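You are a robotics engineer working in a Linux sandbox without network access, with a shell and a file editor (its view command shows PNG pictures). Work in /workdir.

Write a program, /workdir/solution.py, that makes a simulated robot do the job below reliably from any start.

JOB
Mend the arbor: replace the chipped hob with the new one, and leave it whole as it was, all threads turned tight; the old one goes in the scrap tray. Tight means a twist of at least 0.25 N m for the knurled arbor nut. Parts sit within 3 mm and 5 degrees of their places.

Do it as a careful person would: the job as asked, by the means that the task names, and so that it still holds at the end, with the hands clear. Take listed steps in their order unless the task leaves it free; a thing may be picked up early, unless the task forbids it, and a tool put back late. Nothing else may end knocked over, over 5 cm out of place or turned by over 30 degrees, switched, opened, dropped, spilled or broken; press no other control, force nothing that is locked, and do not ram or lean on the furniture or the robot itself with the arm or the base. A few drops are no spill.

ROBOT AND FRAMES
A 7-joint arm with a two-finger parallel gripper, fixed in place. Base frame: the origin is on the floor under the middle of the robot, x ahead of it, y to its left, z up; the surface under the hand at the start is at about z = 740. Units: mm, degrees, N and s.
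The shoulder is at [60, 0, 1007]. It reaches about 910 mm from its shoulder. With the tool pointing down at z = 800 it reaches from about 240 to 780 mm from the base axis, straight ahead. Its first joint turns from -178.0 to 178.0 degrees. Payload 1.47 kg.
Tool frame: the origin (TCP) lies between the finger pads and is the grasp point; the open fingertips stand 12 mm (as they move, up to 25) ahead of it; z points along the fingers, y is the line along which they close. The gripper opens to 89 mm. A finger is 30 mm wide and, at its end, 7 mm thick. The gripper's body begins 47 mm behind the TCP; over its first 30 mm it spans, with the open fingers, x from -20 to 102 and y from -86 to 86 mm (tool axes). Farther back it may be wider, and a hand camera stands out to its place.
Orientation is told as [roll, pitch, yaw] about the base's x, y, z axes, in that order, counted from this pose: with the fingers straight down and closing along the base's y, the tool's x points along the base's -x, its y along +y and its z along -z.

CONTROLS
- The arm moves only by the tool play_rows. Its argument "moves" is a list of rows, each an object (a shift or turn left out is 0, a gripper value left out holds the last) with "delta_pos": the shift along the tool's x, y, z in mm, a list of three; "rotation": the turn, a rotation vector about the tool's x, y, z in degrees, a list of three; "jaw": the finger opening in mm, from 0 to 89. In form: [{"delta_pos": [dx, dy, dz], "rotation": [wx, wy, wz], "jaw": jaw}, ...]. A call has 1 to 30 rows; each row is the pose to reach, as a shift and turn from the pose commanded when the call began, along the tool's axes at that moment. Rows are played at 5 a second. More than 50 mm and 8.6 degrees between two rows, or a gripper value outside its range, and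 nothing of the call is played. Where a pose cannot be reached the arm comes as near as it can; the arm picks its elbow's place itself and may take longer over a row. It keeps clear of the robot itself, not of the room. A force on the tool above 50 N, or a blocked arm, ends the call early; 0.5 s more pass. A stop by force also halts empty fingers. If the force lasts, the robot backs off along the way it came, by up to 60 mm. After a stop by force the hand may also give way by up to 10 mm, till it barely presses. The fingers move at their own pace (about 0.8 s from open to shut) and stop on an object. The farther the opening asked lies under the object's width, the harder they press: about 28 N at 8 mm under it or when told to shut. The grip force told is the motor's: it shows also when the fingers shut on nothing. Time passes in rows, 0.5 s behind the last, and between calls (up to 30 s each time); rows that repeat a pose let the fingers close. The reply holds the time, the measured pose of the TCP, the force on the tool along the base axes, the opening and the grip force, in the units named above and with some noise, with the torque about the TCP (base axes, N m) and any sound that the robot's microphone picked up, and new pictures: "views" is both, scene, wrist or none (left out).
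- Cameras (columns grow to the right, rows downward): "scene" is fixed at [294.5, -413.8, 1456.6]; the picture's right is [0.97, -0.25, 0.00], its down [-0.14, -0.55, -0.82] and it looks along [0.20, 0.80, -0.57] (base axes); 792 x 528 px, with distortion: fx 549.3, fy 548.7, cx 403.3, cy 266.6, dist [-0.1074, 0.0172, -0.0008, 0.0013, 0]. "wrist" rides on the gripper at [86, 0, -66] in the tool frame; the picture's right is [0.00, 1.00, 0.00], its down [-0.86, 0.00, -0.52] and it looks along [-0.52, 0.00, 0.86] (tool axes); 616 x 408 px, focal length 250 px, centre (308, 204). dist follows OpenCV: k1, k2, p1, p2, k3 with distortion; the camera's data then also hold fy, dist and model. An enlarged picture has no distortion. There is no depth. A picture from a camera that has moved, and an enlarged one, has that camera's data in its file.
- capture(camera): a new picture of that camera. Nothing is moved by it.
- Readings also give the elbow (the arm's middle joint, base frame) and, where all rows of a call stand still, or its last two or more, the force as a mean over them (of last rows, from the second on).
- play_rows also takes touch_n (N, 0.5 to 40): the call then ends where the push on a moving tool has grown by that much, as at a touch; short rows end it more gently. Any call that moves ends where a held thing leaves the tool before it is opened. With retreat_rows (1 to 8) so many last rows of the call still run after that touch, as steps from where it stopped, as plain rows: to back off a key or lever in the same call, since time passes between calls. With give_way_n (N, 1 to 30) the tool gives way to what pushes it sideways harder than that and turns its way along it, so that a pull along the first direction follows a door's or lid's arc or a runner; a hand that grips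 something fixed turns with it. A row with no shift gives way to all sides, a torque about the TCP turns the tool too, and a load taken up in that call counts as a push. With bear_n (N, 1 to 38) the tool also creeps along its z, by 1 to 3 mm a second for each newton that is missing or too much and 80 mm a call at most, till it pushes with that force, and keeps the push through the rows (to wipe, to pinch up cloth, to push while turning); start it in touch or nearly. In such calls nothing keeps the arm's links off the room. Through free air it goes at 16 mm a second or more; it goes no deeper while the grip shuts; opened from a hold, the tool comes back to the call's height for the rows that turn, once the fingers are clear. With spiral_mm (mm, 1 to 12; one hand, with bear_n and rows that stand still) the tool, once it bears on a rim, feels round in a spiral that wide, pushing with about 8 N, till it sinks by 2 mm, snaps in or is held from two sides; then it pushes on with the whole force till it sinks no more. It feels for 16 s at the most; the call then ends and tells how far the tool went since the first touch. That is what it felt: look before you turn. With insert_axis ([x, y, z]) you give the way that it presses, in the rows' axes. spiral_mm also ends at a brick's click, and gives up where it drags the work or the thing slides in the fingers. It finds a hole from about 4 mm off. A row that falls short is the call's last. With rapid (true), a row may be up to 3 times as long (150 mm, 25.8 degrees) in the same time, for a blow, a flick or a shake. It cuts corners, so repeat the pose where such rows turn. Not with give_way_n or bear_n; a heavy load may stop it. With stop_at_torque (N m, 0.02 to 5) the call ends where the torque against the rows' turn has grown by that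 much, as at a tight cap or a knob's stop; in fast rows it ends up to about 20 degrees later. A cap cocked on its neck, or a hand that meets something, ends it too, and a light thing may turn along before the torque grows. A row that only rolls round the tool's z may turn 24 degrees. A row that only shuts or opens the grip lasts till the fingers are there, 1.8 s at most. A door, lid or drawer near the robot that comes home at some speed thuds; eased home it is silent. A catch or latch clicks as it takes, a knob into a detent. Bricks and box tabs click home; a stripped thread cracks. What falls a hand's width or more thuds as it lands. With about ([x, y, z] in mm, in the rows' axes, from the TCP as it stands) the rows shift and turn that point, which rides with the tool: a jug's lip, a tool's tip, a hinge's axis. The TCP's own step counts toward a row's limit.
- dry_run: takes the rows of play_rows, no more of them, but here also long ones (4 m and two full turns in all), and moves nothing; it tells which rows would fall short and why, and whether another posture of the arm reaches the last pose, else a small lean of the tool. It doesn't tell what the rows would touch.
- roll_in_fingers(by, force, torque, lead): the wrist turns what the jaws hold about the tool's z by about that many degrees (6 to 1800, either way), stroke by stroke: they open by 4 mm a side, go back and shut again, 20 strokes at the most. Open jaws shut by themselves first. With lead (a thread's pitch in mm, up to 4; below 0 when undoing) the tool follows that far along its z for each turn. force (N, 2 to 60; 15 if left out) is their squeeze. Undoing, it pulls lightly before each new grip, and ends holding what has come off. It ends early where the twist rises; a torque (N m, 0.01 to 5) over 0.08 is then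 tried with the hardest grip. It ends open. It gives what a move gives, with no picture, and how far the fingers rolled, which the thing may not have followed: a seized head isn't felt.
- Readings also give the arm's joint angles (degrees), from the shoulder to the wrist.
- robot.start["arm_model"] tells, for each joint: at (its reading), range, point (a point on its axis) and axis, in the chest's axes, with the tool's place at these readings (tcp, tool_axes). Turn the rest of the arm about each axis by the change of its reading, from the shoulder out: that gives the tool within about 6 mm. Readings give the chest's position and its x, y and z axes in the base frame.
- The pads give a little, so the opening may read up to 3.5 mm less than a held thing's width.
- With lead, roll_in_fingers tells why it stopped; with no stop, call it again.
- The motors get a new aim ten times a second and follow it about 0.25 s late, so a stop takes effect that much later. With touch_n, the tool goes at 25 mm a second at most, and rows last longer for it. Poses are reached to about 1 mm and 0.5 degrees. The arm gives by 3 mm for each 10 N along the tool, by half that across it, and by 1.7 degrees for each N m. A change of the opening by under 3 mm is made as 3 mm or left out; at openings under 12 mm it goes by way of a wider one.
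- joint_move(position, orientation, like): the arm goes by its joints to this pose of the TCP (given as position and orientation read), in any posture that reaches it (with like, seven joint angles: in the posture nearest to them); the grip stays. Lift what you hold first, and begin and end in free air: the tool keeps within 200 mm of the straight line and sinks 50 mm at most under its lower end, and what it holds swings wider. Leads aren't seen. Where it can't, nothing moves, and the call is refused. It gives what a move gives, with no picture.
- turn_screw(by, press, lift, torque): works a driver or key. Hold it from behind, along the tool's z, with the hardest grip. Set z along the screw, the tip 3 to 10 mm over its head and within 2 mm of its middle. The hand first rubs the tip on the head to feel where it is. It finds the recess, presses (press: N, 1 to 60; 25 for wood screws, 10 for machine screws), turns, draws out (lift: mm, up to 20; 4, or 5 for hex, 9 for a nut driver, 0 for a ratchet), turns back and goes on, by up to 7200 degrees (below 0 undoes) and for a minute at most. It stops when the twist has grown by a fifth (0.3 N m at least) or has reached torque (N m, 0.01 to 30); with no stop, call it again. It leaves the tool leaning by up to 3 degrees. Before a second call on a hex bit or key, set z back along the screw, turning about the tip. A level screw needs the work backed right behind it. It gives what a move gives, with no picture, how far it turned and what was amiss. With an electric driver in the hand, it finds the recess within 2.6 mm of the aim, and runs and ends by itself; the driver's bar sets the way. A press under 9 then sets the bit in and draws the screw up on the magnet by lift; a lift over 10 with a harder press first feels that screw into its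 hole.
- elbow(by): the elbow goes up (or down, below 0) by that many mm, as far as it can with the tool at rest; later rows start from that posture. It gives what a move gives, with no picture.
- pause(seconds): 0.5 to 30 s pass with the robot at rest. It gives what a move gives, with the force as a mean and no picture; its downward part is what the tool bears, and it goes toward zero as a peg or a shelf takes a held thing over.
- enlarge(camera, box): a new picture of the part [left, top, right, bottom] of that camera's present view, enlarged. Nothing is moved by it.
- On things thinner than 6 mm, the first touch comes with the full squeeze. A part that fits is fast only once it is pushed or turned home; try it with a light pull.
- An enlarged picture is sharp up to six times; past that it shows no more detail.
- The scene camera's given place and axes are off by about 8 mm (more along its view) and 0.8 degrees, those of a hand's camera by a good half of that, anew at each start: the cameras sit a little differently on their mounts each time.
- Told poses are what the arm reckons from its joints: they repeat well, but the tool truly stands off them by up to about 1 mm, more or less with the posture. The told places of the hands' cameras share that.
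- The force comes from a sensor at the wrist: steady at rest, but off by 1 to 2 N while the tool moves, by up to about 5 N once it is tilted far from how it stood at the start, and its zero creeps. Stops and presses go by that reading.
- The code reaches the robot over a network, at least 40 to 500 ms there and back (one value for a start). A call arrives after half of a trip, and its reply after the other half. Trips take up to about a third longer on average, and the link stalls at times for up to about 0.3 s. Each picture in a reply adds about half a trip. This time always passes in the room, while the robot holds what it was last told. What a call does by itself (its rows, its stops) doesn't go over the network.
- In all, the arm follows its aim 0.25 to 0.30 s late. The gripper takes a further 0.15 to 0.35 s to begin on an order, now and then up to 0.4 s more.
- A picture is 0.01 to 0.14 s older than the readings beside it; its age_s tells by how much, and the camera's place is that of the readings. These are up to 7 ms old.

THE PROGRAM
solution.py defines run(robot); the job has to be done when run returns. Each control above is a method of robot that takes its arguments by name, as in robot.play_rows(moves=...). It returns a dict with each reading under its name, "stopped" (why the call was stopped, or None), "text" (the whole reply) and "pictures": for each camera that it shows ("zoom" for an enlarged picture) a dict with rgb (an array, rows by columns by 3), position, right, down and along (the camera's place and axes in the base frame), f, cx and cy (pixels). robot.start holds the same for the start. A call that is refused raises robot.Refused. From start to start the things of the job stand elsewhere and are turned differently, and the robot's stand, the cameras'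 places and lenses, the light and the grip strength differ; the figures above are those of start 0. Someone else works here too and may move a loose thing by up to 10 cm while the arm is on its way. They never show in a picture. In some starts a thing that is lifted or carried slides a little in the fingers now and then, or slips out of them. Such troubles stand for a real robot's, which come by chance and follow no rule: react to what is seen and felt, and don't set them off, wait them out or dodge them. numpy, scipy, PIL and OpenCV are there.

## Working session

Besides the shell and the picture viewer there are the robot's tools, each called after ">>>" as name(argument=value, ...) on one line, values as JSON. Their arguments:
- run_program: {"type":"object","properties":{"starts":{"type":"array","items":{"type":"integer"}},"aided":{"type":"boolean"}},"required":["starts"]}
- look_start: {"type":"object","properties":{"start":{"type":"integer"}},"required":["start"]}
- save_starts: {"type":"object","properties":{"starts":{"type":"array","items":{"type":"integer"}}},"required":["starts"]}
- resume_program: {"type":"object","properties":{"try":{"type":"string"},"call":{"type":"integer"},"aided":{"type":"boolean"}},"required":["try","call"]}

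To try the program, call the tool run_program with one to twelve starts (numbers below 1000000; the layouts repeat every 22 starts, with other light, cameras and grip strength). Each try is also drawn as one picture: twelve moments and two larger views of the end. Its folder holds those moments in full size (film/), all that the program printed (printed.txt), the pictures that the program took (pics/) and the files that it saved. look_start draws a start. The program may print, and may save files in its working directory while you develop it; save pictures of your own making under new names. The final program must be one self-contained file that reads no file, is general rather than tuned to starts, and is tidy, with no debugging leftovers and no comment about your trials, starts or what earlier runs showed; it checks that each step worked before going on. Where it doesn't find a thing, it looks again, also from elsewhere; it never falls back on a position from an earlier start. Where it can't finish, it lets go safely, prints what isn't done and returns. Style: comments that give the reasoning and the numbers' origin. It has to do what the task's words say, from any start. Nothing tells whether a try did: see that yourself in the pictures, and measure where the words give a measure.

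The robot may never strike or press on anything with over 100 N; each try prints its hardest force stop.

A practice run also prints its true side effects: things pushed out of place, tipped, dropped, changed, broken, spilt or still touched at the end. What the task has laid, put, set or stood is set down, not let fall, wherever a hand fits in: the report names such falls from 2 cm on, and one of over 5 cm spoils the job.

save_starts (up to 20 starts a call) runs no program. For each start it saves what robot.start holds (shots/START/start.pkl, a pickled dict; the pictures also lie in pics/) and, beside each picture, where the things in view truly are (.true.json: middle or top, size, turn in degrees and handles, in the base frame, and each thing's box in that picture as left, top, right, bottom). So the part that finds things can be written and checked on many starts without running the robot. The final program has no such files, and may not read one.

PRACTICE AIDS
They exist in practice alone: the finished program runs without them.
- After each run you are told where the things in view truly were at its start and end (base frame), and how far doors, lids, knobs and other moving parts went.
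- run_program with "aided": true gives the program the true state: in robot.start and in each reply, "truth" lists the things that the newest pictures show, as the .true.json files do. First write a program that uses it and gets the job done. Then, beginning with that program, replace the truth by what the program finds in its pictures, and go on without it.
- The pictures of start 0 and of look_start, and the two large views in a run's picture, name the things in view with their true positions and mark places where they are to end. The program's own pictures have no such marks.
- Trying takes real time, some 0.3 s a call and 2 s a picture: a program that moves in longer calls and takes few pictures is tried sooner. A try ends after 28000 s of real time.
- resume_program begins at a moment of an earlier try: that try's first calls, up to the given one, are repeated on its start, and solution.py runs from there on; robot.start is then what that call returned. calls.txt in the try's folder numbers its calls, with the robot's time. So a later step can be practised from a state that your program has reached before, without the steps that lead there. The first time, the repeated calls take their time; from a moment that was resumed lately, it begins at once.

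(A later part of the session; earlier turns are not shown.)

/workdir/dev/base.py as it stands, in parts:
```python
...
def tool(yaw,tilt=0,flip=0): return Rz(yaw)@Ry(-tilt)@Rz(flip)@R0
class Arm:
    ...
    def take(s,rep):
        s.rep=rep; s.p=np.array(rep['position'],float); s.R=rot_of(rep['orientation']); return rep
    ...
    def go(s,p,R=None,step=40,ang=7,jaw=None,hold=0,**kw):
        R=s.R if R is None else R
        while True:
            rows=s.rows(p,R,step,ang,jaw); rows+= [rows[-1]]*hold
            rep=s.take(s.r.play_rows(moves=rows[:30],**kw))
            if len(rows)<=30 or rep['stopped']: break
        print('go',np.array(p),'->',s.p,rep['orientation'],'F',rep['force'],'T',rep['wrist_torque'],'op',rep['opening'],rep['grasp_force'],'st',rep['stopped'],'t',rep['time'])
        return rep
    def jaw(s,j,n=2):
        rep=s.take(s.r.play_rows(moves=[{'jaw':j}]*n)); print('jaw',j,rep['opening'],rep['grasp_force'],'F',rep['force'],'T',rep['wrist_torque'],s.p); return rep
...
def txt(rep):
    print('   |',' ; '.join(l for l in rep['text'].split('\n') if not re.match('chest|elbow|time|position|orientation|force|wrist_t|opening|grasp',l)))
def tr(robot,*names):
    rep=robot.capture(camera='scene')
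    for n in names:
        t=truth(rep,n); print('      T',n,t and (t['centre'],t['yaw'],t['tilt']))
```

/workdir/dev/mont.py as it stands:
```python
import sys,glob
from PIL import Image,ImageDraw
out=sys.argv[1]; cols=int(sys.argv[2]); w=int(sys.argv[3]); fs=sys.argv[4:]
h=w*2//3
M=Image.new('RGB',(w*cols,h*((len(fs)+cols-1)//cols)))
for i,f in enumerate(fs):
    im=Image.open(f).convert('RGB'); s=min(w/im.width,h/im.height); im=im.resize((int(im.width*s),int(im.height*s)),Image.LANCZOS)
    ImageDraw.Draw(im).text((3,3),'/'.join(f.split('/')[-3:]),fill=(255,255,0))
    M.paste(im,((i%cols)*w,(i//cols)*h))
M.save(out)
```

View /workdir/pics/g.png

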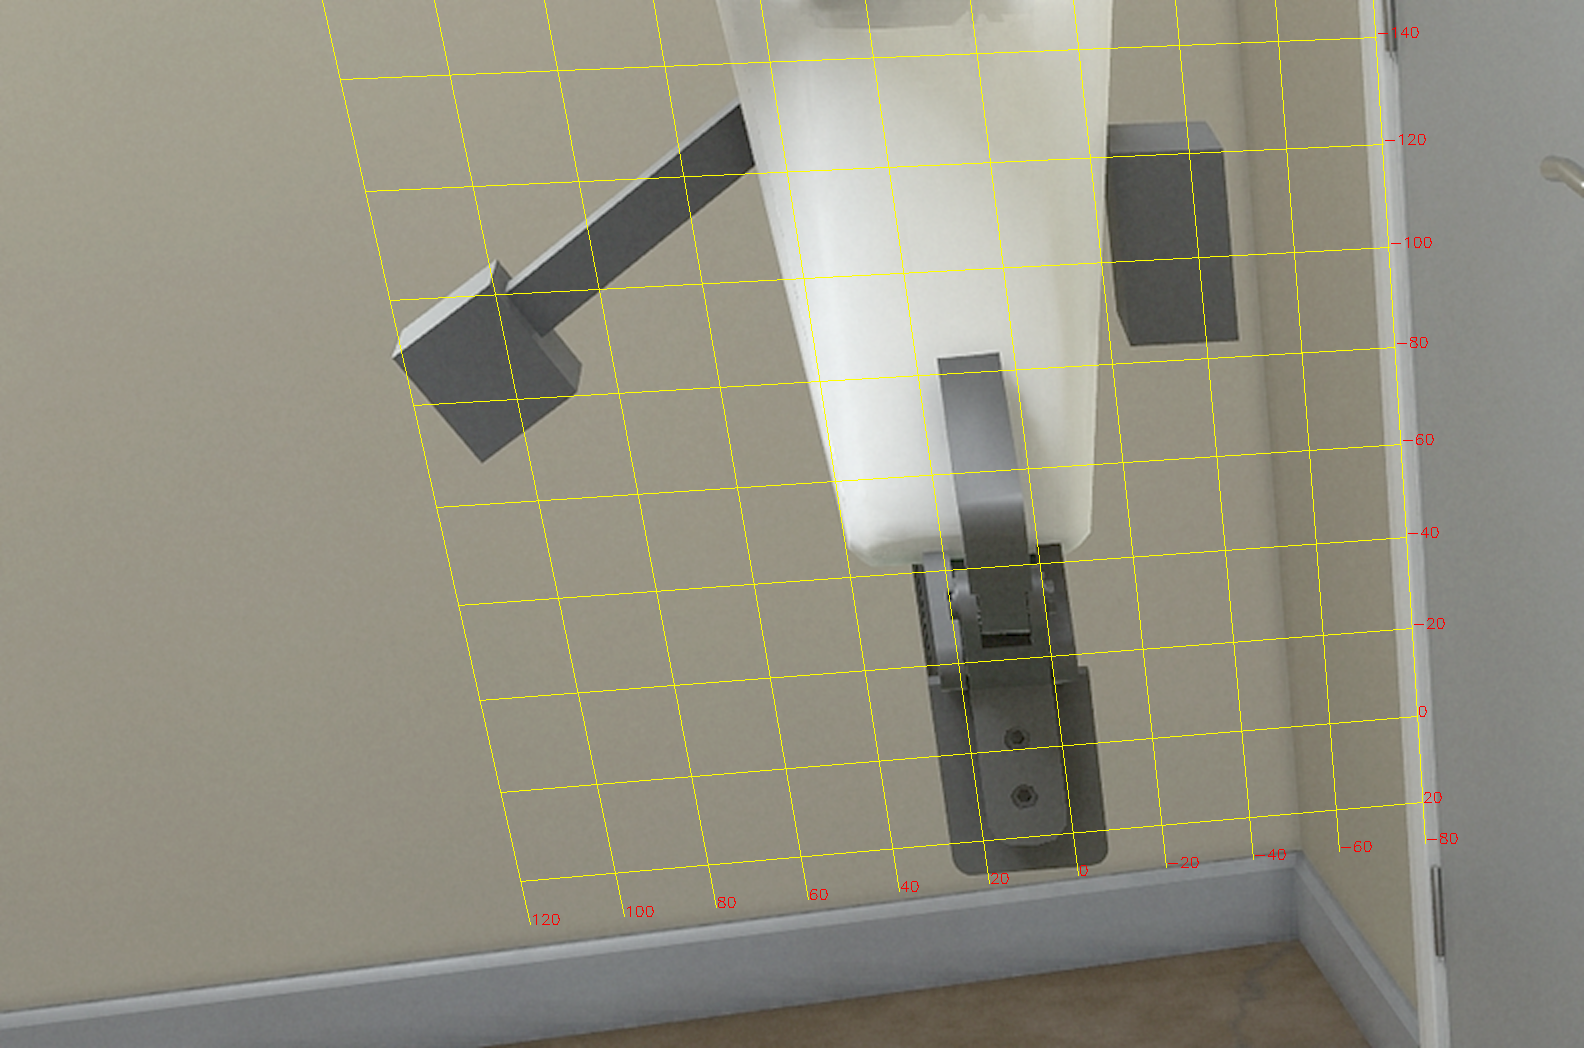

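```bash
cd /workdir; sed -i "s/        print('go',np.array(p).*/        print('go',s.p,rep['orientation'],'F',rep['force'],'T',rep['wrist_torque'],'op',rep['opening'],rep['grasp_force'],(rep['stopped'] or '')[:40],rep['time'])/" dev/base.py
cat > dev/e4.py <<'E'
def run(robot):
    a=Arm(robot)
    A=np.array([616,318,0.]); yaw=29.8
    a.go(A+[0,0,893.5],step=3); a.jaw(28,3); a.go(A+[0,0,975],step=5)
    a.go([330,320,975]); a.go([330,320,785]); a.go([330,320,755],step=3,touch_n=3); a.jaw(70); a.go([330,320,1000]); tr(robot,'long spacing ring')
    R=tool(yaw,48,180)
    def tcp(G,R): return np.array(G)-R@[0,0,5]
    a.go(tcp(A+[0,0,975],R),R,jaw=75,views='both'); txt(a.rep)
    robot.enlarge(camera='wrist',box=[238,90,378,210])
    for k in range(8):
        rep=a.take(robot.play_rows(moves=[{'delta_pos':[0,0.3*(1 if k<4 else -1),0]}])); print(R.T@(a.p-tcp(A+[0,0,975],R)),rep['orientation'])
    a.go(tcp(A+[0,0,900],R),R,step=10,views='wrist');robot.enlarge(camera='wrist',box=[208,50,408,230])
    a.go(tcp(A+[0,0,845],R),R,step=4,touch_n=4,views='both')
    robot.enlarge(camera='scene',box=[400,200,560,340])
    a.jaw(44,3); tr(robot,'chipped hob')
    a.go(tcp(A+[0,0,975],R),R,step=5,touch_n=15,views='wrist'); robot.enlarge(camera='wrist',box=[188,70,428,260]); tr(robot,'chipped hob')
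    R=tool(10,48,180)
    a.go(tcp([593,89,975],R),R); a.go(tcp([593,89,790],R),R,touch_n=5); a.go(tcp([593,89,760],R),R,step=3,touch_n=3,views='both'); tr(robot,'chipped hob')
    a.jaw(75); a.go(tcp([593,89,975],R),R); tr(robot,'chipped hob')
E
cat dev/base.py dev/e4.py > solution.py
```

```text
(no output)
```

>>> resume_program(try="005_start0", call=80, aided=true)

```text
start 0: the program ran to its end; ended at 353 s after 35 calls; force stops 0; side effects: none; picture: runs/006_start0/film.png
truly, at the start (base frame, mm): milling arbor middle [616.0, 318.0, 838.0], turned -99.0 degrees; short spacing ring middle [616.0, 318.0, 812.0], turned 171.0 degrees; hob middle [450.0, 509.0, 772.0], turned -128.0 degrees; long spacing ring middle [616.0, 318.0, 869.0], turned 171.0 degrees; running bush middle [616.0, 318.0, 895.0], turned 171.0 degrees; medium spacing ring middle [616.0, 318.0, 918.0], turned 171.0 degrees; knurled arbor nut middle [616.0, 318.0, 936.0], turned -99.0 degrees; chipped hob middle [616.0, 318.0, 838.0], turned 171.0 degrees; scrap tray top [593.0, 89.0, 744.0], turned -67.0 degrees
truly, at the end (base frame, mm): milling arbor middle [616.0, 318.0, 838.0], turned -99.0 degrees; short spacing ring middle [616.0, 318.0, 812.0], turned 171.0 degrees; long spacing ring middle [330.0, 320.0, 751.0], turned 171.0 degrees; running bush middle [331.0, 401.0, 755.0], turned 171.0 degrees; medium spacing ring middle [331.0, 400.0, 778.0], turned 171.0 degrees; knurled arbor nut middle [400.0, 394.0, 750.0], turned 69.0 degrees; chipped hob middle [595.0, 88.0, 764.0], turned 152.0 degrees; scrap tray top [593.0, 89.0, 744.0], turned -67.0 degrees; scrap tray middle [593.0, 89.0, 755.0], turned -67.0 degrees; urethane spring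 middle [425.0, 162.0, 770.0], turned -97.0 degrees; drill chuck middle [712.0, -68.0, 757.0], turned -179.0 degrees; arbor leaflet middle [844.0, 393.0, 873.0], turned -84.0 degrees
 0.0] op 56.0 0.0  295.0
jaw 28 35.6 22.4 F [-0.5, -0.2, -0.1] T [0.0, -0.08, 0.0] [616.1 318.1 893.5]
go [615.9 318.  974.6] [0.1, 0.1, -150.1] F [-0.2, -0.1, -1.2] T [0.0, -0.05, 0.0] op 35.6 22.0  301.4
go [329.8 319.7 975.4] [0.1, 0.0, -150.1] F [-0.2, -0.1, -1.2] T [0.0, -0.03, 0.0] op 35.6 22.2  303.8
go [330.6 320.5 784.5] [0.1, 0.1, -150.1] F [-0.3, 0.2, -1.0] T [-0.02, -0.05, -0.01] op 35.6 22.2  305.5
go [330.3 320.2 775.5] [0.1, 0.1, -150.1] F [-0.4, -0.2, 0.1] T [0.01, -0.05, 0.0] op 35.6 22.7 stopped in row 5: the force on the tool  307.1
jaw 70 70.0 0.0 F [-0.4, -0.3, -0.2] T [0.03, -0.08, 0.01] [330.3 320.2 775.5]
go [ 330.5  320.1 1000.3] [0.1, 0.2, -150.1] F [-0.6, -0.3, -0.5] T [0.02, -0.11, 0.01] op 70.0 0.1  310.6
      T long spacing ring ([330.0, 320.0, 751.0], 171.0, 0)
go [611.8 316.4 977.6] [0.3, 47.8, -150.1] F [-0.2, -0.1, 0.0] T [-0.01, -0.03, -0.01] op 74.8 0.1  313.9
   | joint angles: [20.8, 12.1, 5.5, 123.8, -24.8, -4.0, 21.5] ; joints allow a turn about the tool's z of: [230.0, -230.0]
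[-0.77 -0.16  0.71] [0.3, 47.8, -150.1]
[-1.03  0.69 -0.03] [0.3, 47.8, -150.1]
[-1.11  0.91  0.03] [0.3, 47.8, -150.1]
[-0.53  1.41  0.67] [0.3, 47.8, -150.1]
[-0.49  1.5   0.57] [0.3, 47.8, -150.1]
[-0.98  0.96  0.02] [0.3, 47.8, -150.1]
[-1.06  0.96  0.09] [0.3, 47.8, -150.1]
[-0.61  0.19  0.59] [0.3, 47.8, -150.1]
go [612.5 316.3 903.5] [-0.3, 48.1, -150.4] F [0.2, -0.4, -0.1] T [0.03, -0.01, 0.04] op 74.8 0.1  323.9
go [612.8 315.9 848.3] [-0.3, 48.1, -150.4] F [-0.2, 0.0, 0.2] T [-0.03, 0.0, -0.01] op 74.8 0.1  327.6
jaw 44 53.6 25.3 F [-1.3, 0.9, 2.5] T [0.0, -0.01, 0.01] [612.8 316.5 849.3]
      T chipped hob ([616.0, 318.0, 838.0], 171.0, 0)
go [612.7 315.  977.3] [-0.3, 48.0, -150.5] F [-0.4, 0.1, -3.8] T [-0.02, -0.02, -0.01] op 53.2 25.2  335.9
      T chipped hob ([616.0, 316.0, 966.0], 171.0, 0)
go [588.6  89.9 976.3] [0.2, 47.9, -169.7] F [-1.4, 0.0, -5.3] T [0.05, -0.15, 0.06] op 53.2 25.8  338.3
go [591.   87.8 794.9] [0.1, 48.2, -169.8] F [0.0, 0.1, -3.5] T [-0.03, 0.03, -0.01] op 53.2 25.1  346.3
go [590.5  88.5 775.4] [0.1, 48.1, -169.8] F [-0.4, -0.2, -3.1] T [0.01, -0.01, 0.02] op 53.2 25.1 stopped in row 9: the force on the tool  348.7
      T chipped hob ([594.0, 89.0, 764.0], 152.0, 0)
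jaw 75 74.8 0.0 F [-0.2, 0.0, 0.2] T [-0.02, 0.0, 0.01] [589.6  88.2 775.1]
go [589.9  87.9 978.3] [-0.2, 48.1, -170.4] F [-0.2, -0.4, -0.2] T [0.02, -0.06, 0.04] op 74.8 0.1  353.0
      T chipped hob ([595.0, 88.0, 764.0], 152.0, 0)
```

```bash
cd /workdir; d=$(ls -d runs/* | tail -1); cat $d/printed.txt | cut -c1-200 ; tail -1 $d/calls.txt; ls $d/pics/*.png | tail -22 | xargs -n1 basename | tr '\n' ' '; python3 dev/mont.py pics/m.png 3 616 $(ls $d/pics/*zoom.png | tail -n 4) $(ls $d/pics/*wrist.png | tail -n 3)  $(ls $d/pics/*scene.png | tail -n 2)
```

```text
go [616.1 318.1 893.4] [0.1, 0.1, -150.1] F [-0.4, -0.2, -0.1] T [0.02, -0.07, 0.0] op 56.0 0.0  295.0
jaw 28 35.6 22.4 F [-0.5, -0.2, -0.1] T [0.0, -0.08, 0.0] [616.1 318.1 893.5]
go [615.9 318.  974.6] [0.1, 0.1, -150.1] F [-0.2, -0.1, -1.2] T [0.0, -0.05, 0.0] op 35.6 22.0  301.4
go [329.8 319.7 975.4] [0.1, 0.0, -150.1] F [-0.2, -0.1, -1.2] T [0.0, -0.03, 0.0] op 35.6 22.2  303.8
go [330.6 320.5 784.5] [0.1, 0.1, -150.1] F [-0.3, 0.2, -1.0] T [-0.02, -0.05, -0.01] op 35.6 22.2  305.5
go [330.3 320.2 775.5] [0.1, 0.1, -150.1] F [-0.4, -0.2, 0.1] T [0.01, -0.05, 0.0] op 35.6 22.7 stopped in row 5: the force on the tool  307.1
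jaw 70 70.0 0.0 F [-0.4, -0.3, -0.2] T [0.03, -0.08, 0.01] [330.3 320.2 775.5]
go [ 330.5  320.1 1000.3] [0.1, 0.2, -150.1] F [-0.6, -0.3, -0.5] T [0.02, -0.11, 0.01] op 70.0 0.1  310.6
      T long spacing ring ([330.0, 320.0, 751.0], 171.0, 0)
go [611.8 316.4 977.6] [0.3, 47.8, -150.1] F [-0.2, -0.1, 0.0] T [-0.01, -0.03, -0.01] op 74.8 0.1  313.9
   | joint angles: [20.8, 12.1, 5.5, 123.8, -24.8, -4.0, 21.5] ; joints allow a turn about the tool's z of: [230.0, -230.0]
[-0.77 -0.16  0.71] [0.3, 47.8, -150.1]
[-1.03  0.69 -0.03] [0.3, 47.8, -150.1]
[-1.11  0.91  0.03] [0.3, 47.8, -150.1]
[-0.53  1.41  0.67] [0.3, 47.8, -150.1]
[-0.49  1.5   0.57] [0.3, 47.8, -150.1]
[-0.98  0.96  0.02] [0.3, 47.8, -150.1]
[-1.06  0.96  0.09] [0.3, 47.8, -150.1]
[-0.61  0.19  0.59] [0.3, 47.8, -150.1]
go [612.5 316.3 903.5] [-0.3, 48.1, -150.4] F [0.2, -0.4, -0.1] T [0.03, -0.01, 0.04] op 74.8 0.1  323.9
go [612.8 315.9 848.3] [-0.3, 48.1, -150.4] F [-0.2, 0.0, 0.2] T [-0.03, 0.0, -0.01] op 74.8 0.1  327.6
jaw 44 53.6 25.3 F [-1.3, 0.9, 2.5] T [0.0, -0.01, 0.01] [612.8 316.5 849.3]
      T chipped hob ([616.0, 318.0, 838.0], 171.0, 0)
go [612.7 315.  977.3] [-0.3, 48.0, -150.5] F [-0.4, 0.1, -3.8] T [-0.02, -0.02, -0.01] op 53.2 25.2  335.9
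      T chipped hob ([616.0, 316.0, 966.0], 171.0, 0)
go [588.6  89.9 976.3] [0.2, 47.9, -169.7] F [-1.4, 0.0, -5.3] T [0.05, -0.15, 0.06] op 53.2 25.8  338.3
go [591.   87.8 794.9] [0.1, 48.2, -169.8] F [0.0, 0.1, -3.5] T [-0.03, 0.03, -0.01] op 53.2 25.1  346.3
go [590.5  88.5 775.4] [0.1, 48.1, -169.8] F [-0.4, -0.2, -3.1] T [0.01, -0.01, 0.02] op 53.2 25.1 stopped in row 9: the force on the tool  348.7
      T chipped hob ([594.0, 89.0, 764.0], 152.0, 0)
jaw 75 74.8 0.0 F [-0.2, 0.0, 0.2] T [-0.02, 0.0, 0.01] [589.6  88.2 775.1]
go [589.9  87.9 978.3] [-0.2, 48.1, -170.4] F [-0.2, -0.4, -0.2] T [0.02, -0.06, 0.04] op 74.8 0.1  353.0
      T chipped hob ([595.0, 88.0, 764.0], 152.0, 0)
115 353.1 s capture
098_scene.png 098_wrist.png 108_scene.png 109_scene.png 109_wrist.png 110_zoom.png 119_wrist.png 120_zoom.png 121_scene.png 121_wrist.png 122_zoom.png 124_scene.png 125_wrist.png 126_zoom.png 127_scene.png 130_scene.png 130_wrist.png 131_scene.png 134_scene.png 
```

View /workdir/pics/m.png

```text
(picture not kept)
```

```bash
cd /workdir; cat > dev/base.py <<'E'
import numpy as np, json, pickle, time, re
from scipy.spatial.transform import Rotation as Rot
np.set_printoptions(precision=1,suppress=True,linewidth=200)
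R0=np.diag([-1.,1.,-1.]); UP=np.array([0,0,1.])
def rot_of(o): return Rot.from_euler('xyz',o,degrees=True).as_matrix()@R0
def rv(v): return Rot.from_rotvec(v,degrees=True).as_matrix()
def vec(R): return Rot.from_matrix(R).as_rotvec(degrees=True)
def Rz(a): return rv([0,0,a])
def Ry(a): return rv([0,a,0])
def wrap(a): return (a+180)%360-180
def az(v): return np.degrees(np.arctan2(v[1],v[0]))
def hdir(a): return Rz(a)[:,0]
def radial(p): return az([p[0]-60,p[1]])
def tool(a,tilt=0): return Rz(a)@Ry(-tilt)@Rz(180)@R0
def split(R):
    z=R[:,2]; ax=np.cross(-UP,z); s=np.linalg.norm(ax); sw=ax/max(s,1e-9)*np.degrees(np.arctan2(s,-z[2]))
    return sw, az((rv(sw).T@R)[:,0])
class Arm:
    def __init__(s,robot):
        s.r=robot; s.take(robot.start); s.cp=s.p.copy(); s.cR=s.R.copy(); s.q=True
    def take(s,rep):
        s.rep=rep; s.p=np.array(rep['position'],float); s.R=rot_of(rep['orientation']); s.F=np.array(rep.get('mean force',rep['force'])); s.T=np.array(rep['wrist_torque']); return rep
    def log(s,tag):
        rep=s.rep; print(f"{tag} p{s.p} c{s.cp-s.p} o{rep['orientation']} F{s.F} T{rep['wrist_torque']} {rep['opening']}/{rep['grasp_force']} t{rep['time']}",(rep['stopped'] or '')[:150].replace('the force on the tool changed by as much as was asked; the commanded pose now lies on the row','touch').split("'s line")[0])
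    def play(s,poses,tag=None,**kw):
        rows=[]
        for q in poses:
            row={'delta_pos':[float(x) for x in s.cR.T@(q[0]-s.cp)],'rotation':[float(x) for x in (q[3] if len(q)>3 else vec(s.cR.T@q[1]))]}
            if len(q)>2 and q[2] is not None: row['jaw']=float(q[2])
            rows.append(row)
        rep=s.take(s.r.play_rows(moves=rows,**kw))
        if rep['stopped'] or 'bear_n' in kw or 'give_way_n' in kw: s.cp,s.cR=s.p.copy(),s.R.copy()
        else: s.cp,s.cR=np.array(poses[-1][0],float),poses[-1][1]
        if tag: s.log(tag)
        return rep
    def go(s,p,R=None,step=45,ang=8,jaw=None,hold=0,tag=None,**kw):
        p=np.array(p,float); R=s.cR if R is None else R
        sw0,a0=split(s.cR); sw1,a1=split(R)
        j7=s.rep['joint angles'][6]+s.rep['joint angles'][4]*0
        r0=radial(s.cp); a0=r0-j7+wrap(a0-(r0-j7)); r1=r0+wrap(radial(p)-r0); a1=r1+wrap(a1-r1)
        if np.linalg.norm(vec(s.cR.T@R))<30: a1=a0+wrap(a1-a0)
        n=int(max(1,np.ceil(np.linalg.norm(p-s.cp)/step),np.ceil(np.hypot(np.linalg.norm(sw1-sw0),a1-a0)*1.05/ang)))
        P=[(s.cp+(p-s.cp)*t,rv(sw0+(sw1-sw0)*t)@tool(a0+(a1-a0)*t),jaw) for t in np.arange(1,n+1)/n]; P+=[P[-1]]*hold
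        for i in range(0,len(P),20):
            rep=s.play(P[i:i+20],tag=tag,**kw)
            if rep['stopped']: break
        return rep
    def settle(s,p,R=None,tol=0.4):
        R=s.cR if R is None else R
        s.go(p,R)
        for k in range(2):
            e=np.array(p)-s.p
            if np.linalg.norm(e)<tol: break
            s.go(s.cp+e*0.8,rv(0.8*vec(R@s.R.T))@s.cR)
    def jaw(s,j,tag=None): return s.play([(s.cp,s.cR,j)],tag=tag)
    def roll(s,deg,dz=0,step=24,tag=None,pre=None,post=None,**kw):
        n=int(np.ceil(abs(deg)/step))
        P=[(s.cp+UP*dz*t,s.cR@Rz(deg*t),None,[0,0,deg*t]) for t in np.arange(1,n+1)/n]
        if pre is not None: P=[(s.cp,s.cR,pre)]+P
        if post is not None: P=P+[P[-1][:2]+(post,P[-1][3])]
        return s.play(P,tag=tag,**kw)
    def zoom(s,P,rad,name):
        Rt=s.R; c=s.p+Rt@[86,0,-66]; d=Rt.T@(np.array(P)-c); z=d@[-.5165,0,.8562]; u=308+250*d[1]/z; v=204+250*(d@[-.8562,0,-.5165])/z
        h=250*rad/z; w=h*616/408
        rep=s.r.enlarge(camera='wrist',box=[int(max(0,u-w)),int(max(0,v-h)),int(min(616,u+w)),int(min(408,v+h))])
        s.keep(rep['pictures']['zoom'],name,rep)
    def keep(s,pic,name,rep):
        s.n=getattr(s,'n',0)+1
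        pickle.dump(dict(pic,truth=rep.get('truth'),p=s.p,R=s.R,opening=s.rep['opening']),open(f'v_{s.n:02d}_{name}.pkl','wb'))
def truth(rep,name):
    for t in rep.get('truth',[]):
        if t['name']==name and ('centre' in t): return t
def txt(rep):
    print('   |',' ; '.join(l for l in rep['text'].split('\n') if not re.match('chest|elbow|time|position|orientation|force|wrist_t|opening|grasp',l)))
E
cat > dev/e5.py <<'E'
NUT,MED,BUSH,LONG,OLD,NEW='knurled arbor nut','medium spacing ring','running bush','long spacing ring','chipped hob','hob'
H={NUT:20,MED:16,BUSH:30,LONG:22,OLD:40,NEW:40}; D={NUT:38,MED:36,BUSH:48,LONG:36,OLD:53,NEW:53}
SEAT={NUT:926,MED:910,BUSH:880,LONG:858,OLD:818,NEW:818}
GZ={NUT:26,MED:26.5,BUSH:29,LONG:35.5,NEW:36}
def run(robot):
    a=Arm(robot); seen={}
    def see(name,cam='wrist'):
        rep=robot.capture(camera=cam); t=truth(rep,name)
        if t is None and cam=='wrist': return see(name,'scene')
        print('      T',name,t and (t['centre'],t['yaw'],t['tilt'])); return t
    t=truth(robot.start,'milling arbor'); A=np.array(t['centre'])*[1,1,0]; key=t['yaw']-90; ra=radial(A); RV=tool(ra)
    Hn=np.array(truth(robot.start,NEW)['centre']); tray=[np.array(t['top']) for t in robot.start['truth'] if t['name']=='scrap tray' and 'top' in t][0]
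    def camat(P,R,dist,d=UP): return np.array(P)+np.array(d)*dist-R@[86,0,-66]
    top=A+[0,0,946]
    a.go(A-hdir(ra)*120+[0,0,1130],RV); rep=robot.capture(camera='wrist'); a.keep(rep['pictures']['wrist'],'survey',rep)
    for k,(da,tilt,off,dist) in enumerate([(0,0,0,140),(80,0,-20,105),(-80,0,-20,105),(0,0,-75,105),(0,45,0,130)]):
        R=tool(ra+da,tilt); a.go(camat(top,R,dist)-hdir(ra+da)*off,R,hold=1); a.zoom(top,30,f'cal{k}')
    a.go(A+[0,0,985],RV,jaw=56); a.settle(A+[0,0,952],RV); a.log('at nut')
    print(a.rep['joint angles'])
    a.roll(160,tag='wind'); a.jaw(28,'grip')
    a.roll(-3,step=1,tag='r'); a.roll(-3,step=1,tag='r');a.roll(-6,step=2,tag='r');a.roll(-12,step=4,tag='r'); left=296
    for k in range(8):
        try: a.roll(-left,dz=1.5*left/360,tag='undo')
        except robot.Refused as e: print(e); a.roll(-left,tag='undo')
        p=a.cp.copy(); a.go(p+UP*2,hold=2,tag='pull')
        if a.F[2]>-3: break
        a.go(p); a.roll(320,pre=50,post=28,tag='back'); left=320
    a.go(a.cp+UP*12,step=5); a.roll(160)
    park={}; u=hdir(ra); w=hdir(ra+90)
    for n,(x,y) in {NUT:(-190,10),MED:(-190,90),BUSH:(-280,90),LONG:(-280,10)}.items(): park[n]=A+u*x+w*y+UP*740
    def down(n,P,R,gz):
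        a.go([P[0],P[1],max(a.cp[2],975)],R); a.go(P+UP*(gz+12),R,tag='over'); a.go(P+UP*(gz-5),step=3,touch_n=1.5,tag='set'); a.jaw(D[n]+22)
    for n in (NUT,MED,BUSH,LONG):
        if n!=NUT:
            a.go([*a.cp[:2],975]); R=tool(ra); a.go(camat(A+UP*936,R,100),R,hold=1); a.zoom(A+UP*926,28,'on_'+n.split()[0])
            a.go(A+UP*975,RV,jaw=D[n]+20); a.settle(A+UP*(SEAT[n]+GZ[n]),RV); a.jaw(D[n]-10,'grip '+n); a.go(A+UP*(944+GZ[n]),step=8,tag='lift')
        a.zoom(a.p+UP*(H[n]-GZ[n]-5),36,'held_'+n.split()[0])
        down(n,park[n],RV,GZ[n]); a.go(a.cp+UP*30); a.go(camat(park[n]+UP*H[n],RV,130),hold=1); a.zoom(park[n]+UP*H[n],36,'park_'+n.split()[0])
    def tcp(G,R): return np.array(G)-R@[0,0,5]
    ah=key+36*np.round((ra-key)/36); ah=ra+wrap(ah-ra); RT=tool(ah,48)
    a.go([*a.cp[:2],975]); a.go(tcp(A+UP*960,RT),RT,jaw=75,hold=1); a.zoom(A+UP*900,40,'on_old'); print(a.rep['joint angles'])
    a.go(tcp(A+UP*870,RT),step=25); a.settle(tcp(A+UP*847,RT),RT); a.jaw(43,'grip old'); a.go(tcp(A+UP*975,RT),step=10,tag='lift'); a.zoom(a.p,40,'held_old')
    R=tool(radial(tray),48); a.go(tcp([*tray[:2],975],R),R); a.go(tcp(tray+UP*42,R),tag='over'); print(a.rep['joint angles']); a.go(tcp(tray+UP*24,R),step=3,touch_n=2,tag='set'); a.jaw(70); a.go([*a.cp[:2],975]); print(a.rep['joint angles'])
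    R=tool(ra,20); a.go(camat(A+UP*936,R,90),R,hold=1); a.zoom(A+UP*925,25,'bare')
    R=tool(ra,0); a.go(camat(A+UP*936,R,110)+hdir(key)*25,R,hold=1); a.zoom(A+UP*900,35,'bare2')
    t=see(NEW); Hn=np.array(t['centre']); rh=radial(Hn); R=tool(rh); a.go([*(Hn-hdir(rh)*86)[:2],975],R); a.go(camat(Hn,R,170),R,hold=1); a.zoom(Hn+UP*20,45,'new')
    t=see(NEW); Hn=np.array(t['centre'])-UP*20; hy=t['yaw']
    g=hy+36*np.round((rh-hy)/36); g=rh+wrap(g-rh); turn=wrap(key-hy); 
    g-=36*np.round(turn/72); R=tool(g)
    a.go(Hn+UP*120,R,jaw=80); a.settle(Hn+UP*36,R); a.jaw(43,'grip new'); a.go([*a.cp[:2],900],tag='lift'); a.zoom(a.p,40,'heldv_new'); see(NEW)
    S=A+u*-170+w*190+UP*740; dz=wrap(radial(S)-ah); R=tool(g+turn+dz)
    a.go([*S[:2],900],R); a.go(S+UP*48,tag='over'); a.go(S+UP*30,step=3,touch_n=2,tag='set'); a.jaw(80); a.go(a.cp+UP*80)
    t=see(NEW); S=np.array(t['centre'])-UP*20; R=tool(t['yaw']+ah-key,48)
    a.go(tcp(S+UP*110,R),R,hold=1); a.zoom(S+UP*40,45,'staged'); a.settle(tcp(S+UP*30,R),R); print(a.rep['joint angles']); a.jaw(43,'grip new'); a.go([*a.cp[:2],985],tag='lift')
    def insert(n,R,at,err,dang):
        R=Rz(dang)@R; B=A+np.array(err)
        a.go([*at(B,R,0)[:2],a.cp[2]],R); a.settle(at(B,R,944),R); a.log('hover '+n); a.zoom(at(A,R,944)+UP*5,40,'hover_'+n.split()[0]); see(n)
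        for k in range(5):
            rep=a.go(a.cp+UP*(at(B,R,SEAT[n]-3)[2]-a.cp[2]),step=5,touch_n=4,tag='down')
            z=a.p[2]-at(B,R,0)[2]; print('   bottom',z)
            if z<SEAT[n]+1.5 or not rep['stopped']: break
            if k==0: see(n)
            if z>924:
                txt(a.play([(a.cp,a.cR)]*2,bear_n=6,spiral_mm=4,insert_axis=[float(x) for x in a.cR.T@-UP],tag='spiral'))
            else:
                c=np.array([*B[:2],a.cp[2]]); p0=a.cp-UP*1.5; Rb=a.cR
                for d in (0,-2*np.sign(dang or 1),-4*np.sign(dang or 1),-6*np.sign(dang or 1)):
                    a.go(c+Rz(d)@(p0-c),Rz(d)@Rb,hold=1,tag=f'wig{d}')
                    if a.F[2]<-0.5 and d: break
        a.jaw(D[n]+20,'open'); a.go([*a.cp[:2],980],step=25); see(n)
    insert(NEW,RT,lambda B,R,z:tcp(B+UP*(z+30),R),[1.5,0,0],5)
    for n,err,dang in ((LONG,[0,2.5,0],0),(BUSH,[1,1,0],-3),(MED,[0,0,0],2),(NUT,[0,0,0],0)):
        a.go([*park[n][:2],980],RV); a.go(park[n]+UP*100,jaw=D[n]+24); t=see(n); P=np.array(t['centre'])-UP*H[n]/2
        a.settle(P+UP*GZ[n],RV); a.jaw(D[n]-10,'grip '+n); a.go([*a.cp[:2],946+GZ[n]],tag='lift')
        if n!=NUT: insert(n,tool(ra+wrap(key-t['yaw'])),lambda B,R,z:B+UP*(z+GZ[n]),err,dang)
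    a.go(A+UP*972); a.roll(-160); a.settle(A+UP*968); a.go(a.cp-UP*15,step=2,touch_n=3,tag='nut down'); see(NUT)
    a.go(a.cp-UP*1,hold=2,tag='press')
    for k in range(8):
        try: rep=a.roll(320,dz=-1.5*320/360,stop_at_torque=0.12,tag='do up')
        except robot.Refused as e: print(e); rep=a.roll(320,stop_at_torque=0.12,tag='do up')
        if rep['stopped']: break
        a.roll(-320,pre=50,post=28,tag='back')
    see(NUT); a.roll(-60,pre=50,post=28,tag='back')
    for k in range(12):
        a.roll(2,step=1,tag='tight')
        if abs(a.T[2])>0.45: break
    a.jaw(56,'open'); see(NUT); a.jaw(28,'grip')
    for k in range(8): a.roll(-1,step=1,tag='loosen')
    a.jaw(56); a.go(a.cp+UP*25); see(NUT)
E
cat dev/base.py dev/e5.py > solution.py
```

```text
(no output)
```

>>> run_program(starts=[0,1], aided=true)

```text
start 0: the program crashed; ended at 248 s after 190 calls; force stops 3, the hardest at 63 N; side effects: none; picture: runs/007_start0/film.png
truly, at the start (base frame, mm): milling arbor middle [616.0, 318.0, 838.0], turned -99.0 degrees; short spacing ring middle [616.0, 318.0, 812.0], turned 171.0 degrees; hob middle [450.0, 509.0, 772.0], turned -128.0 degrees; long spacing ring middle [616.0, 318.0, 869.0], turned 171.0 degrees; running bush middle [616.0, 318.0, 895.0], turned 171.0 degrees; medium spacing ring middle [616.0, 318.0, 918.0], turned 171.0 degrees; knurled arbor nut middle [616.0, 318.0, 936.0], turned -99.0 degrees; chipped hob middle [616.0, 318.0, 838.0], turned 171.0 degrees; scrap tray top [593.0, 89.0, 744.0], turned -67.0 degrees
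truly, at the end (base frame, mm): 
 p[566.4 307.3 837.5] c[10.4 -3.8 10.8] o[-5.6, 39.1, -149.2] F[-0.2  0.2 -3.8] T[-0.04, -0.01, -0.02] 53.2/27.4 t197.8 
   bottom 804.1543469682057
open p[566.8 307.6 838.5] c[10.  -4.1  9.8] o[-5.6, 39.1, -149.2] F[-0.1  0.1 -1.2] T[0.01, -0.03, 0.0] 72.4/0.1 t199.0 
      T hob ([505.0, 306.0, 769.0], 9.0, 142)
      T long spacing ring ([424.0, 225.0, 869.0], 173.0, 0)
grip long spacing ring p[422.9 224.1 891.4] c[3.1 3.8 4.7] o[0.2, -0.1, -150.1] F[-5.9 -4.4 -4.5] T[0.18, -0.22, -0.02] 25.6/0.1 t209.0 
lift p[427.2 227.2 980.6] c[-1.2  0.7  0.9] o[0.2, 0.2, -150.0] F[-0.5  0.1 -0.5] T[-0.02, -0.07, 0.01] 25.6/0.0 t210.0 
hover long spacing ring p[616.3 320.  979.5] c[-1.7  0.7  4.4] o[-0.1, 0.3, -152.2] F[-0.3  0.  -0.1] T[-0.02, -0.05, 0.0] 25.6/0.0 t214.2 
      T long spacing ring ([465.0, 246.0, 869.0], 172.0, 0)
down p[614.8 319.8 885.9] c[-0.2  0.9  4.6] o[-0.1, 0.3, -152.2] F[ 0.1 -0.1 -0.1] T[0.01, -0.01, 0.0] 25.6/0.1 t219.1 
   bottom 850.4
open p[614.6 319.6 886.3] c[-0.   1.1  4.2] o[-0.1, 0.3, -152.2] F[-0.2  0.1  0. ] T[-0.01, -0.04, 0.01] 55.6/0.1 t220.3 
      T long spacing ring ([465.0, 246.0, 869.0], 172.0, 0)
      T running bush ([465.0, 246.0, 895.0], 172.0, 0)
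grip running bush p[477.5 245.5 932.2] c[ -7.2   7.5 -10.2] o[1.9, 2.3, -150.8] F[ -1.9 -11.7  17. ] T[-0.56, -0.52, -0.37] 41.2/8.4 t231.2 
lift p[471.7 253.4 973.3] c[-1.4 -0.4  1.7] o[0.7, 1.3, -149.5] F[-0.5  0.3 -0.2] T[-0.06, -0.07, 0.01] 37.9/0.1 t232.3 
hover running bush p[617.6 319.6 973.1] c[-2.   0.3  4.9] o[0.0, -0.1, -154.3] F[-0.2 -0.1 -0.2] T[0.0, -0.04, 0.01] 37.9/0.1 t236.2 
      T running bush None
down p[616.2 318.2 901.4] c[-0.6  1.7  4.6] o[0.0, -0.1, -154.3] F[-0.2  0.   0. ] T[-0.01, -0.05, 0.02] 37.9/0.0 t240.5 
   bottom 872.4
open p[616.  318.2 901.2] c[-0.4  1.7  4.8] o[0.0, -0.1, -154.3] F[-0.3  0.1 -0.1] T[-0.02, -0.04, 0.01] 68.0/0.2 t241.9 
      T running bush None
      T medium spacing ring None
Traceback (most recent call last):
  File "solution.py", line 147, in run
    a.go([*park[n][:2],980],RV); a.go(park[n]+UP*100,jaw=D[n]+24); t=see(n); P=np.array(t['centre'])-UP*H[n]/2
                                                                                        ~^^^^^^^^^^
TypeError: 'NoneType' object is not subscriptable

start 1: the program crashed; ended at 218 s after 167 calls; force stops 7, the hardest at 137 N; side effects: none; picture: runs/007_start1/film.png
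truly, at the start (base frame, mm): milling arbor middle [617.0, -236.0, 838.0], turned -81.0 degrees; short spacing ring middle [618.0, -236.0, 812.0], turned -171.0 degrees; hob middle [629.0, -46.0, 772.0], turned -33.0 degrees; long spacing ring middle [618.0, -236.0, 869.0], turned -171.0 degrees; running bush middle [618.0, -236.0, 895.0], turned -171.0 degrees; medium spacing ring middle [618.0, -236.0, 918.0], turned -171.0 degrees; knurled arbor nut middle [617.0, -236.0, 936.0], turned -81.0 degrees; chipped hob middle [617.0, -236.0, 838.0], turned -171.0 degrees; scrap tray top [564.0, -451.0, 744.0], turned -104.0 degrees
truly, at the end (base frame, mm): 
 0.32] 53.1/27.5 t194.7 
wig-6 p[ 620.5 -226.1  934.4] c[-1.2  1.1 -2.4] o[-0.5, 48.9, 146.9] F[-2.8 -0.8  3.7] T[0.35, 0.65, 0.19] 53.1/27.6 t195.8 
down p[ 619.1 -225.1  933. ] c[0. 0. 0.] o[-0.4, 48.1, 147.1] F[ 0.4  0.3 -2. ] T[0.14, 0.15, -0.05] 53.1/27.2 t196.8 stopped in row 2: touch
   bottom 899.6543469682057
wig0 p[ 619.4 -225.4  932.9] c[-0.3  0.3 -1.4] o[-0.3, 48.0, 147.3] F[ 2.  -0.8 -0.3] T[0.19, 0.33, 0.0] 53.1/27.9 t197.9 
wig-2 p[ 618.9 -225.9  932.8] c[ 0.6  0.8 -1.3] o[-0.2, 48.1, 145.2] F[ 0.3 -0.4  0. ] T[0.2, 0.34, 0.0] 53.1/27.4 t199.1 
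wig-4 p[ 620.4 -224.5  933.1] c[-0.5 -0.7 -1.6] o[-0.3, 48.2, 143.4] F[0.  0.1 0.9] T[0.23, 0.46, 0.07] 53.1/27.3 t200.4 
wig-6 p[ 620.2 -225.3  932.8] c[ 0.   0.1 -1.3] o[-0.5, 48.1, 141.2] F[ 0.6  1.  -1.3] T[0.13, 0.22, -0.12] 53.1/27.1 t201.4 
down p[ 619.8 -225.8  933. ] c[0. 0. 0.] o[-0.3, 48.3, 141.0] F[-0.2 -3.9  2.3] T[0.37, 0.55, 0.38] 53.1/27.4 t202.2 stopped in row 1: touch
   bottom 899.6543469682057
wig0 p[ 620.2 -225.6  932.6] c[-0.4 -0.2 -1.1] o[-0.1, 48.0, 141.4] F[-0.2 -1.  -0.2] T[0.15, 0.33, 0.16] 53.1/27.7 t203.3 
wig-2 p[ 619.9 -226.   932.6] c[ 0.3  0.1 -1.1] o[-0.6, 48.0, 139.0] F[1.1 0.8 1.6] T[0.36, 0.45, -0.18] 53.1/27.4 t204.4 
wig-4 p[ 622.3 -226.9  932.2] c[-1.8  1.  -0.7] o[-0.5, 48.9, 136.8] F[ 0.2  1.1 -3.6] T[0.03, 0.04, -0.1] 53.1/27.7 t206.2 
down p[ 622.1 -226.4  930.8] c[0. 0. 0.] o[-0.5, 48.8, 136.8] F[-0.2  2.2 -4.1] T[0.0, -0.02, -0.18] 53.1/27.2 t207.4 stopped in row 2: touch
   bottom 897.4543469682056
wig0 p[ 621.9 -226.2  929.9] c[ 0.2 -0.2 -0.6] o[-0.3, 48.6, 136.8] F[ 0.6  2.8 -2.3] T[-0.01, 0.24, -0.21] 53.1/27.7 t208.4 
wig-2 p[ 622.7 -227.1  929.4] c[-0.3  0.6 -0.1] o[-1.1, 48.9, 134.5] F[-0.2  0.1 -3.7] T[0.03, -0.01, 0.01] 53.1/27.4 t210.3 
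open p[ 622.6 -227.2  929.4] c[-0.2  0.7 -0.1] o[-1.0, 48.9, 134.5] F[ 0.   0.1 -1.2] T[0.0, 0.02, -0.03] 72.5/0.0 t211.8 
      T hob None
      T long spacing ring None
Traceback (most recent call last):
  File "solution.py", line 147, in run
    a.go([*park[n][:2],980],RV); a.go(park[n]+UP*100,jaw=D[n]+24); t=see(n); P=np.array(t['centre'])-UP*H[n]/2
                                                                                        ~^^^^^^^^^^
TypeError: 'NoneType' object is not subscriptable
```

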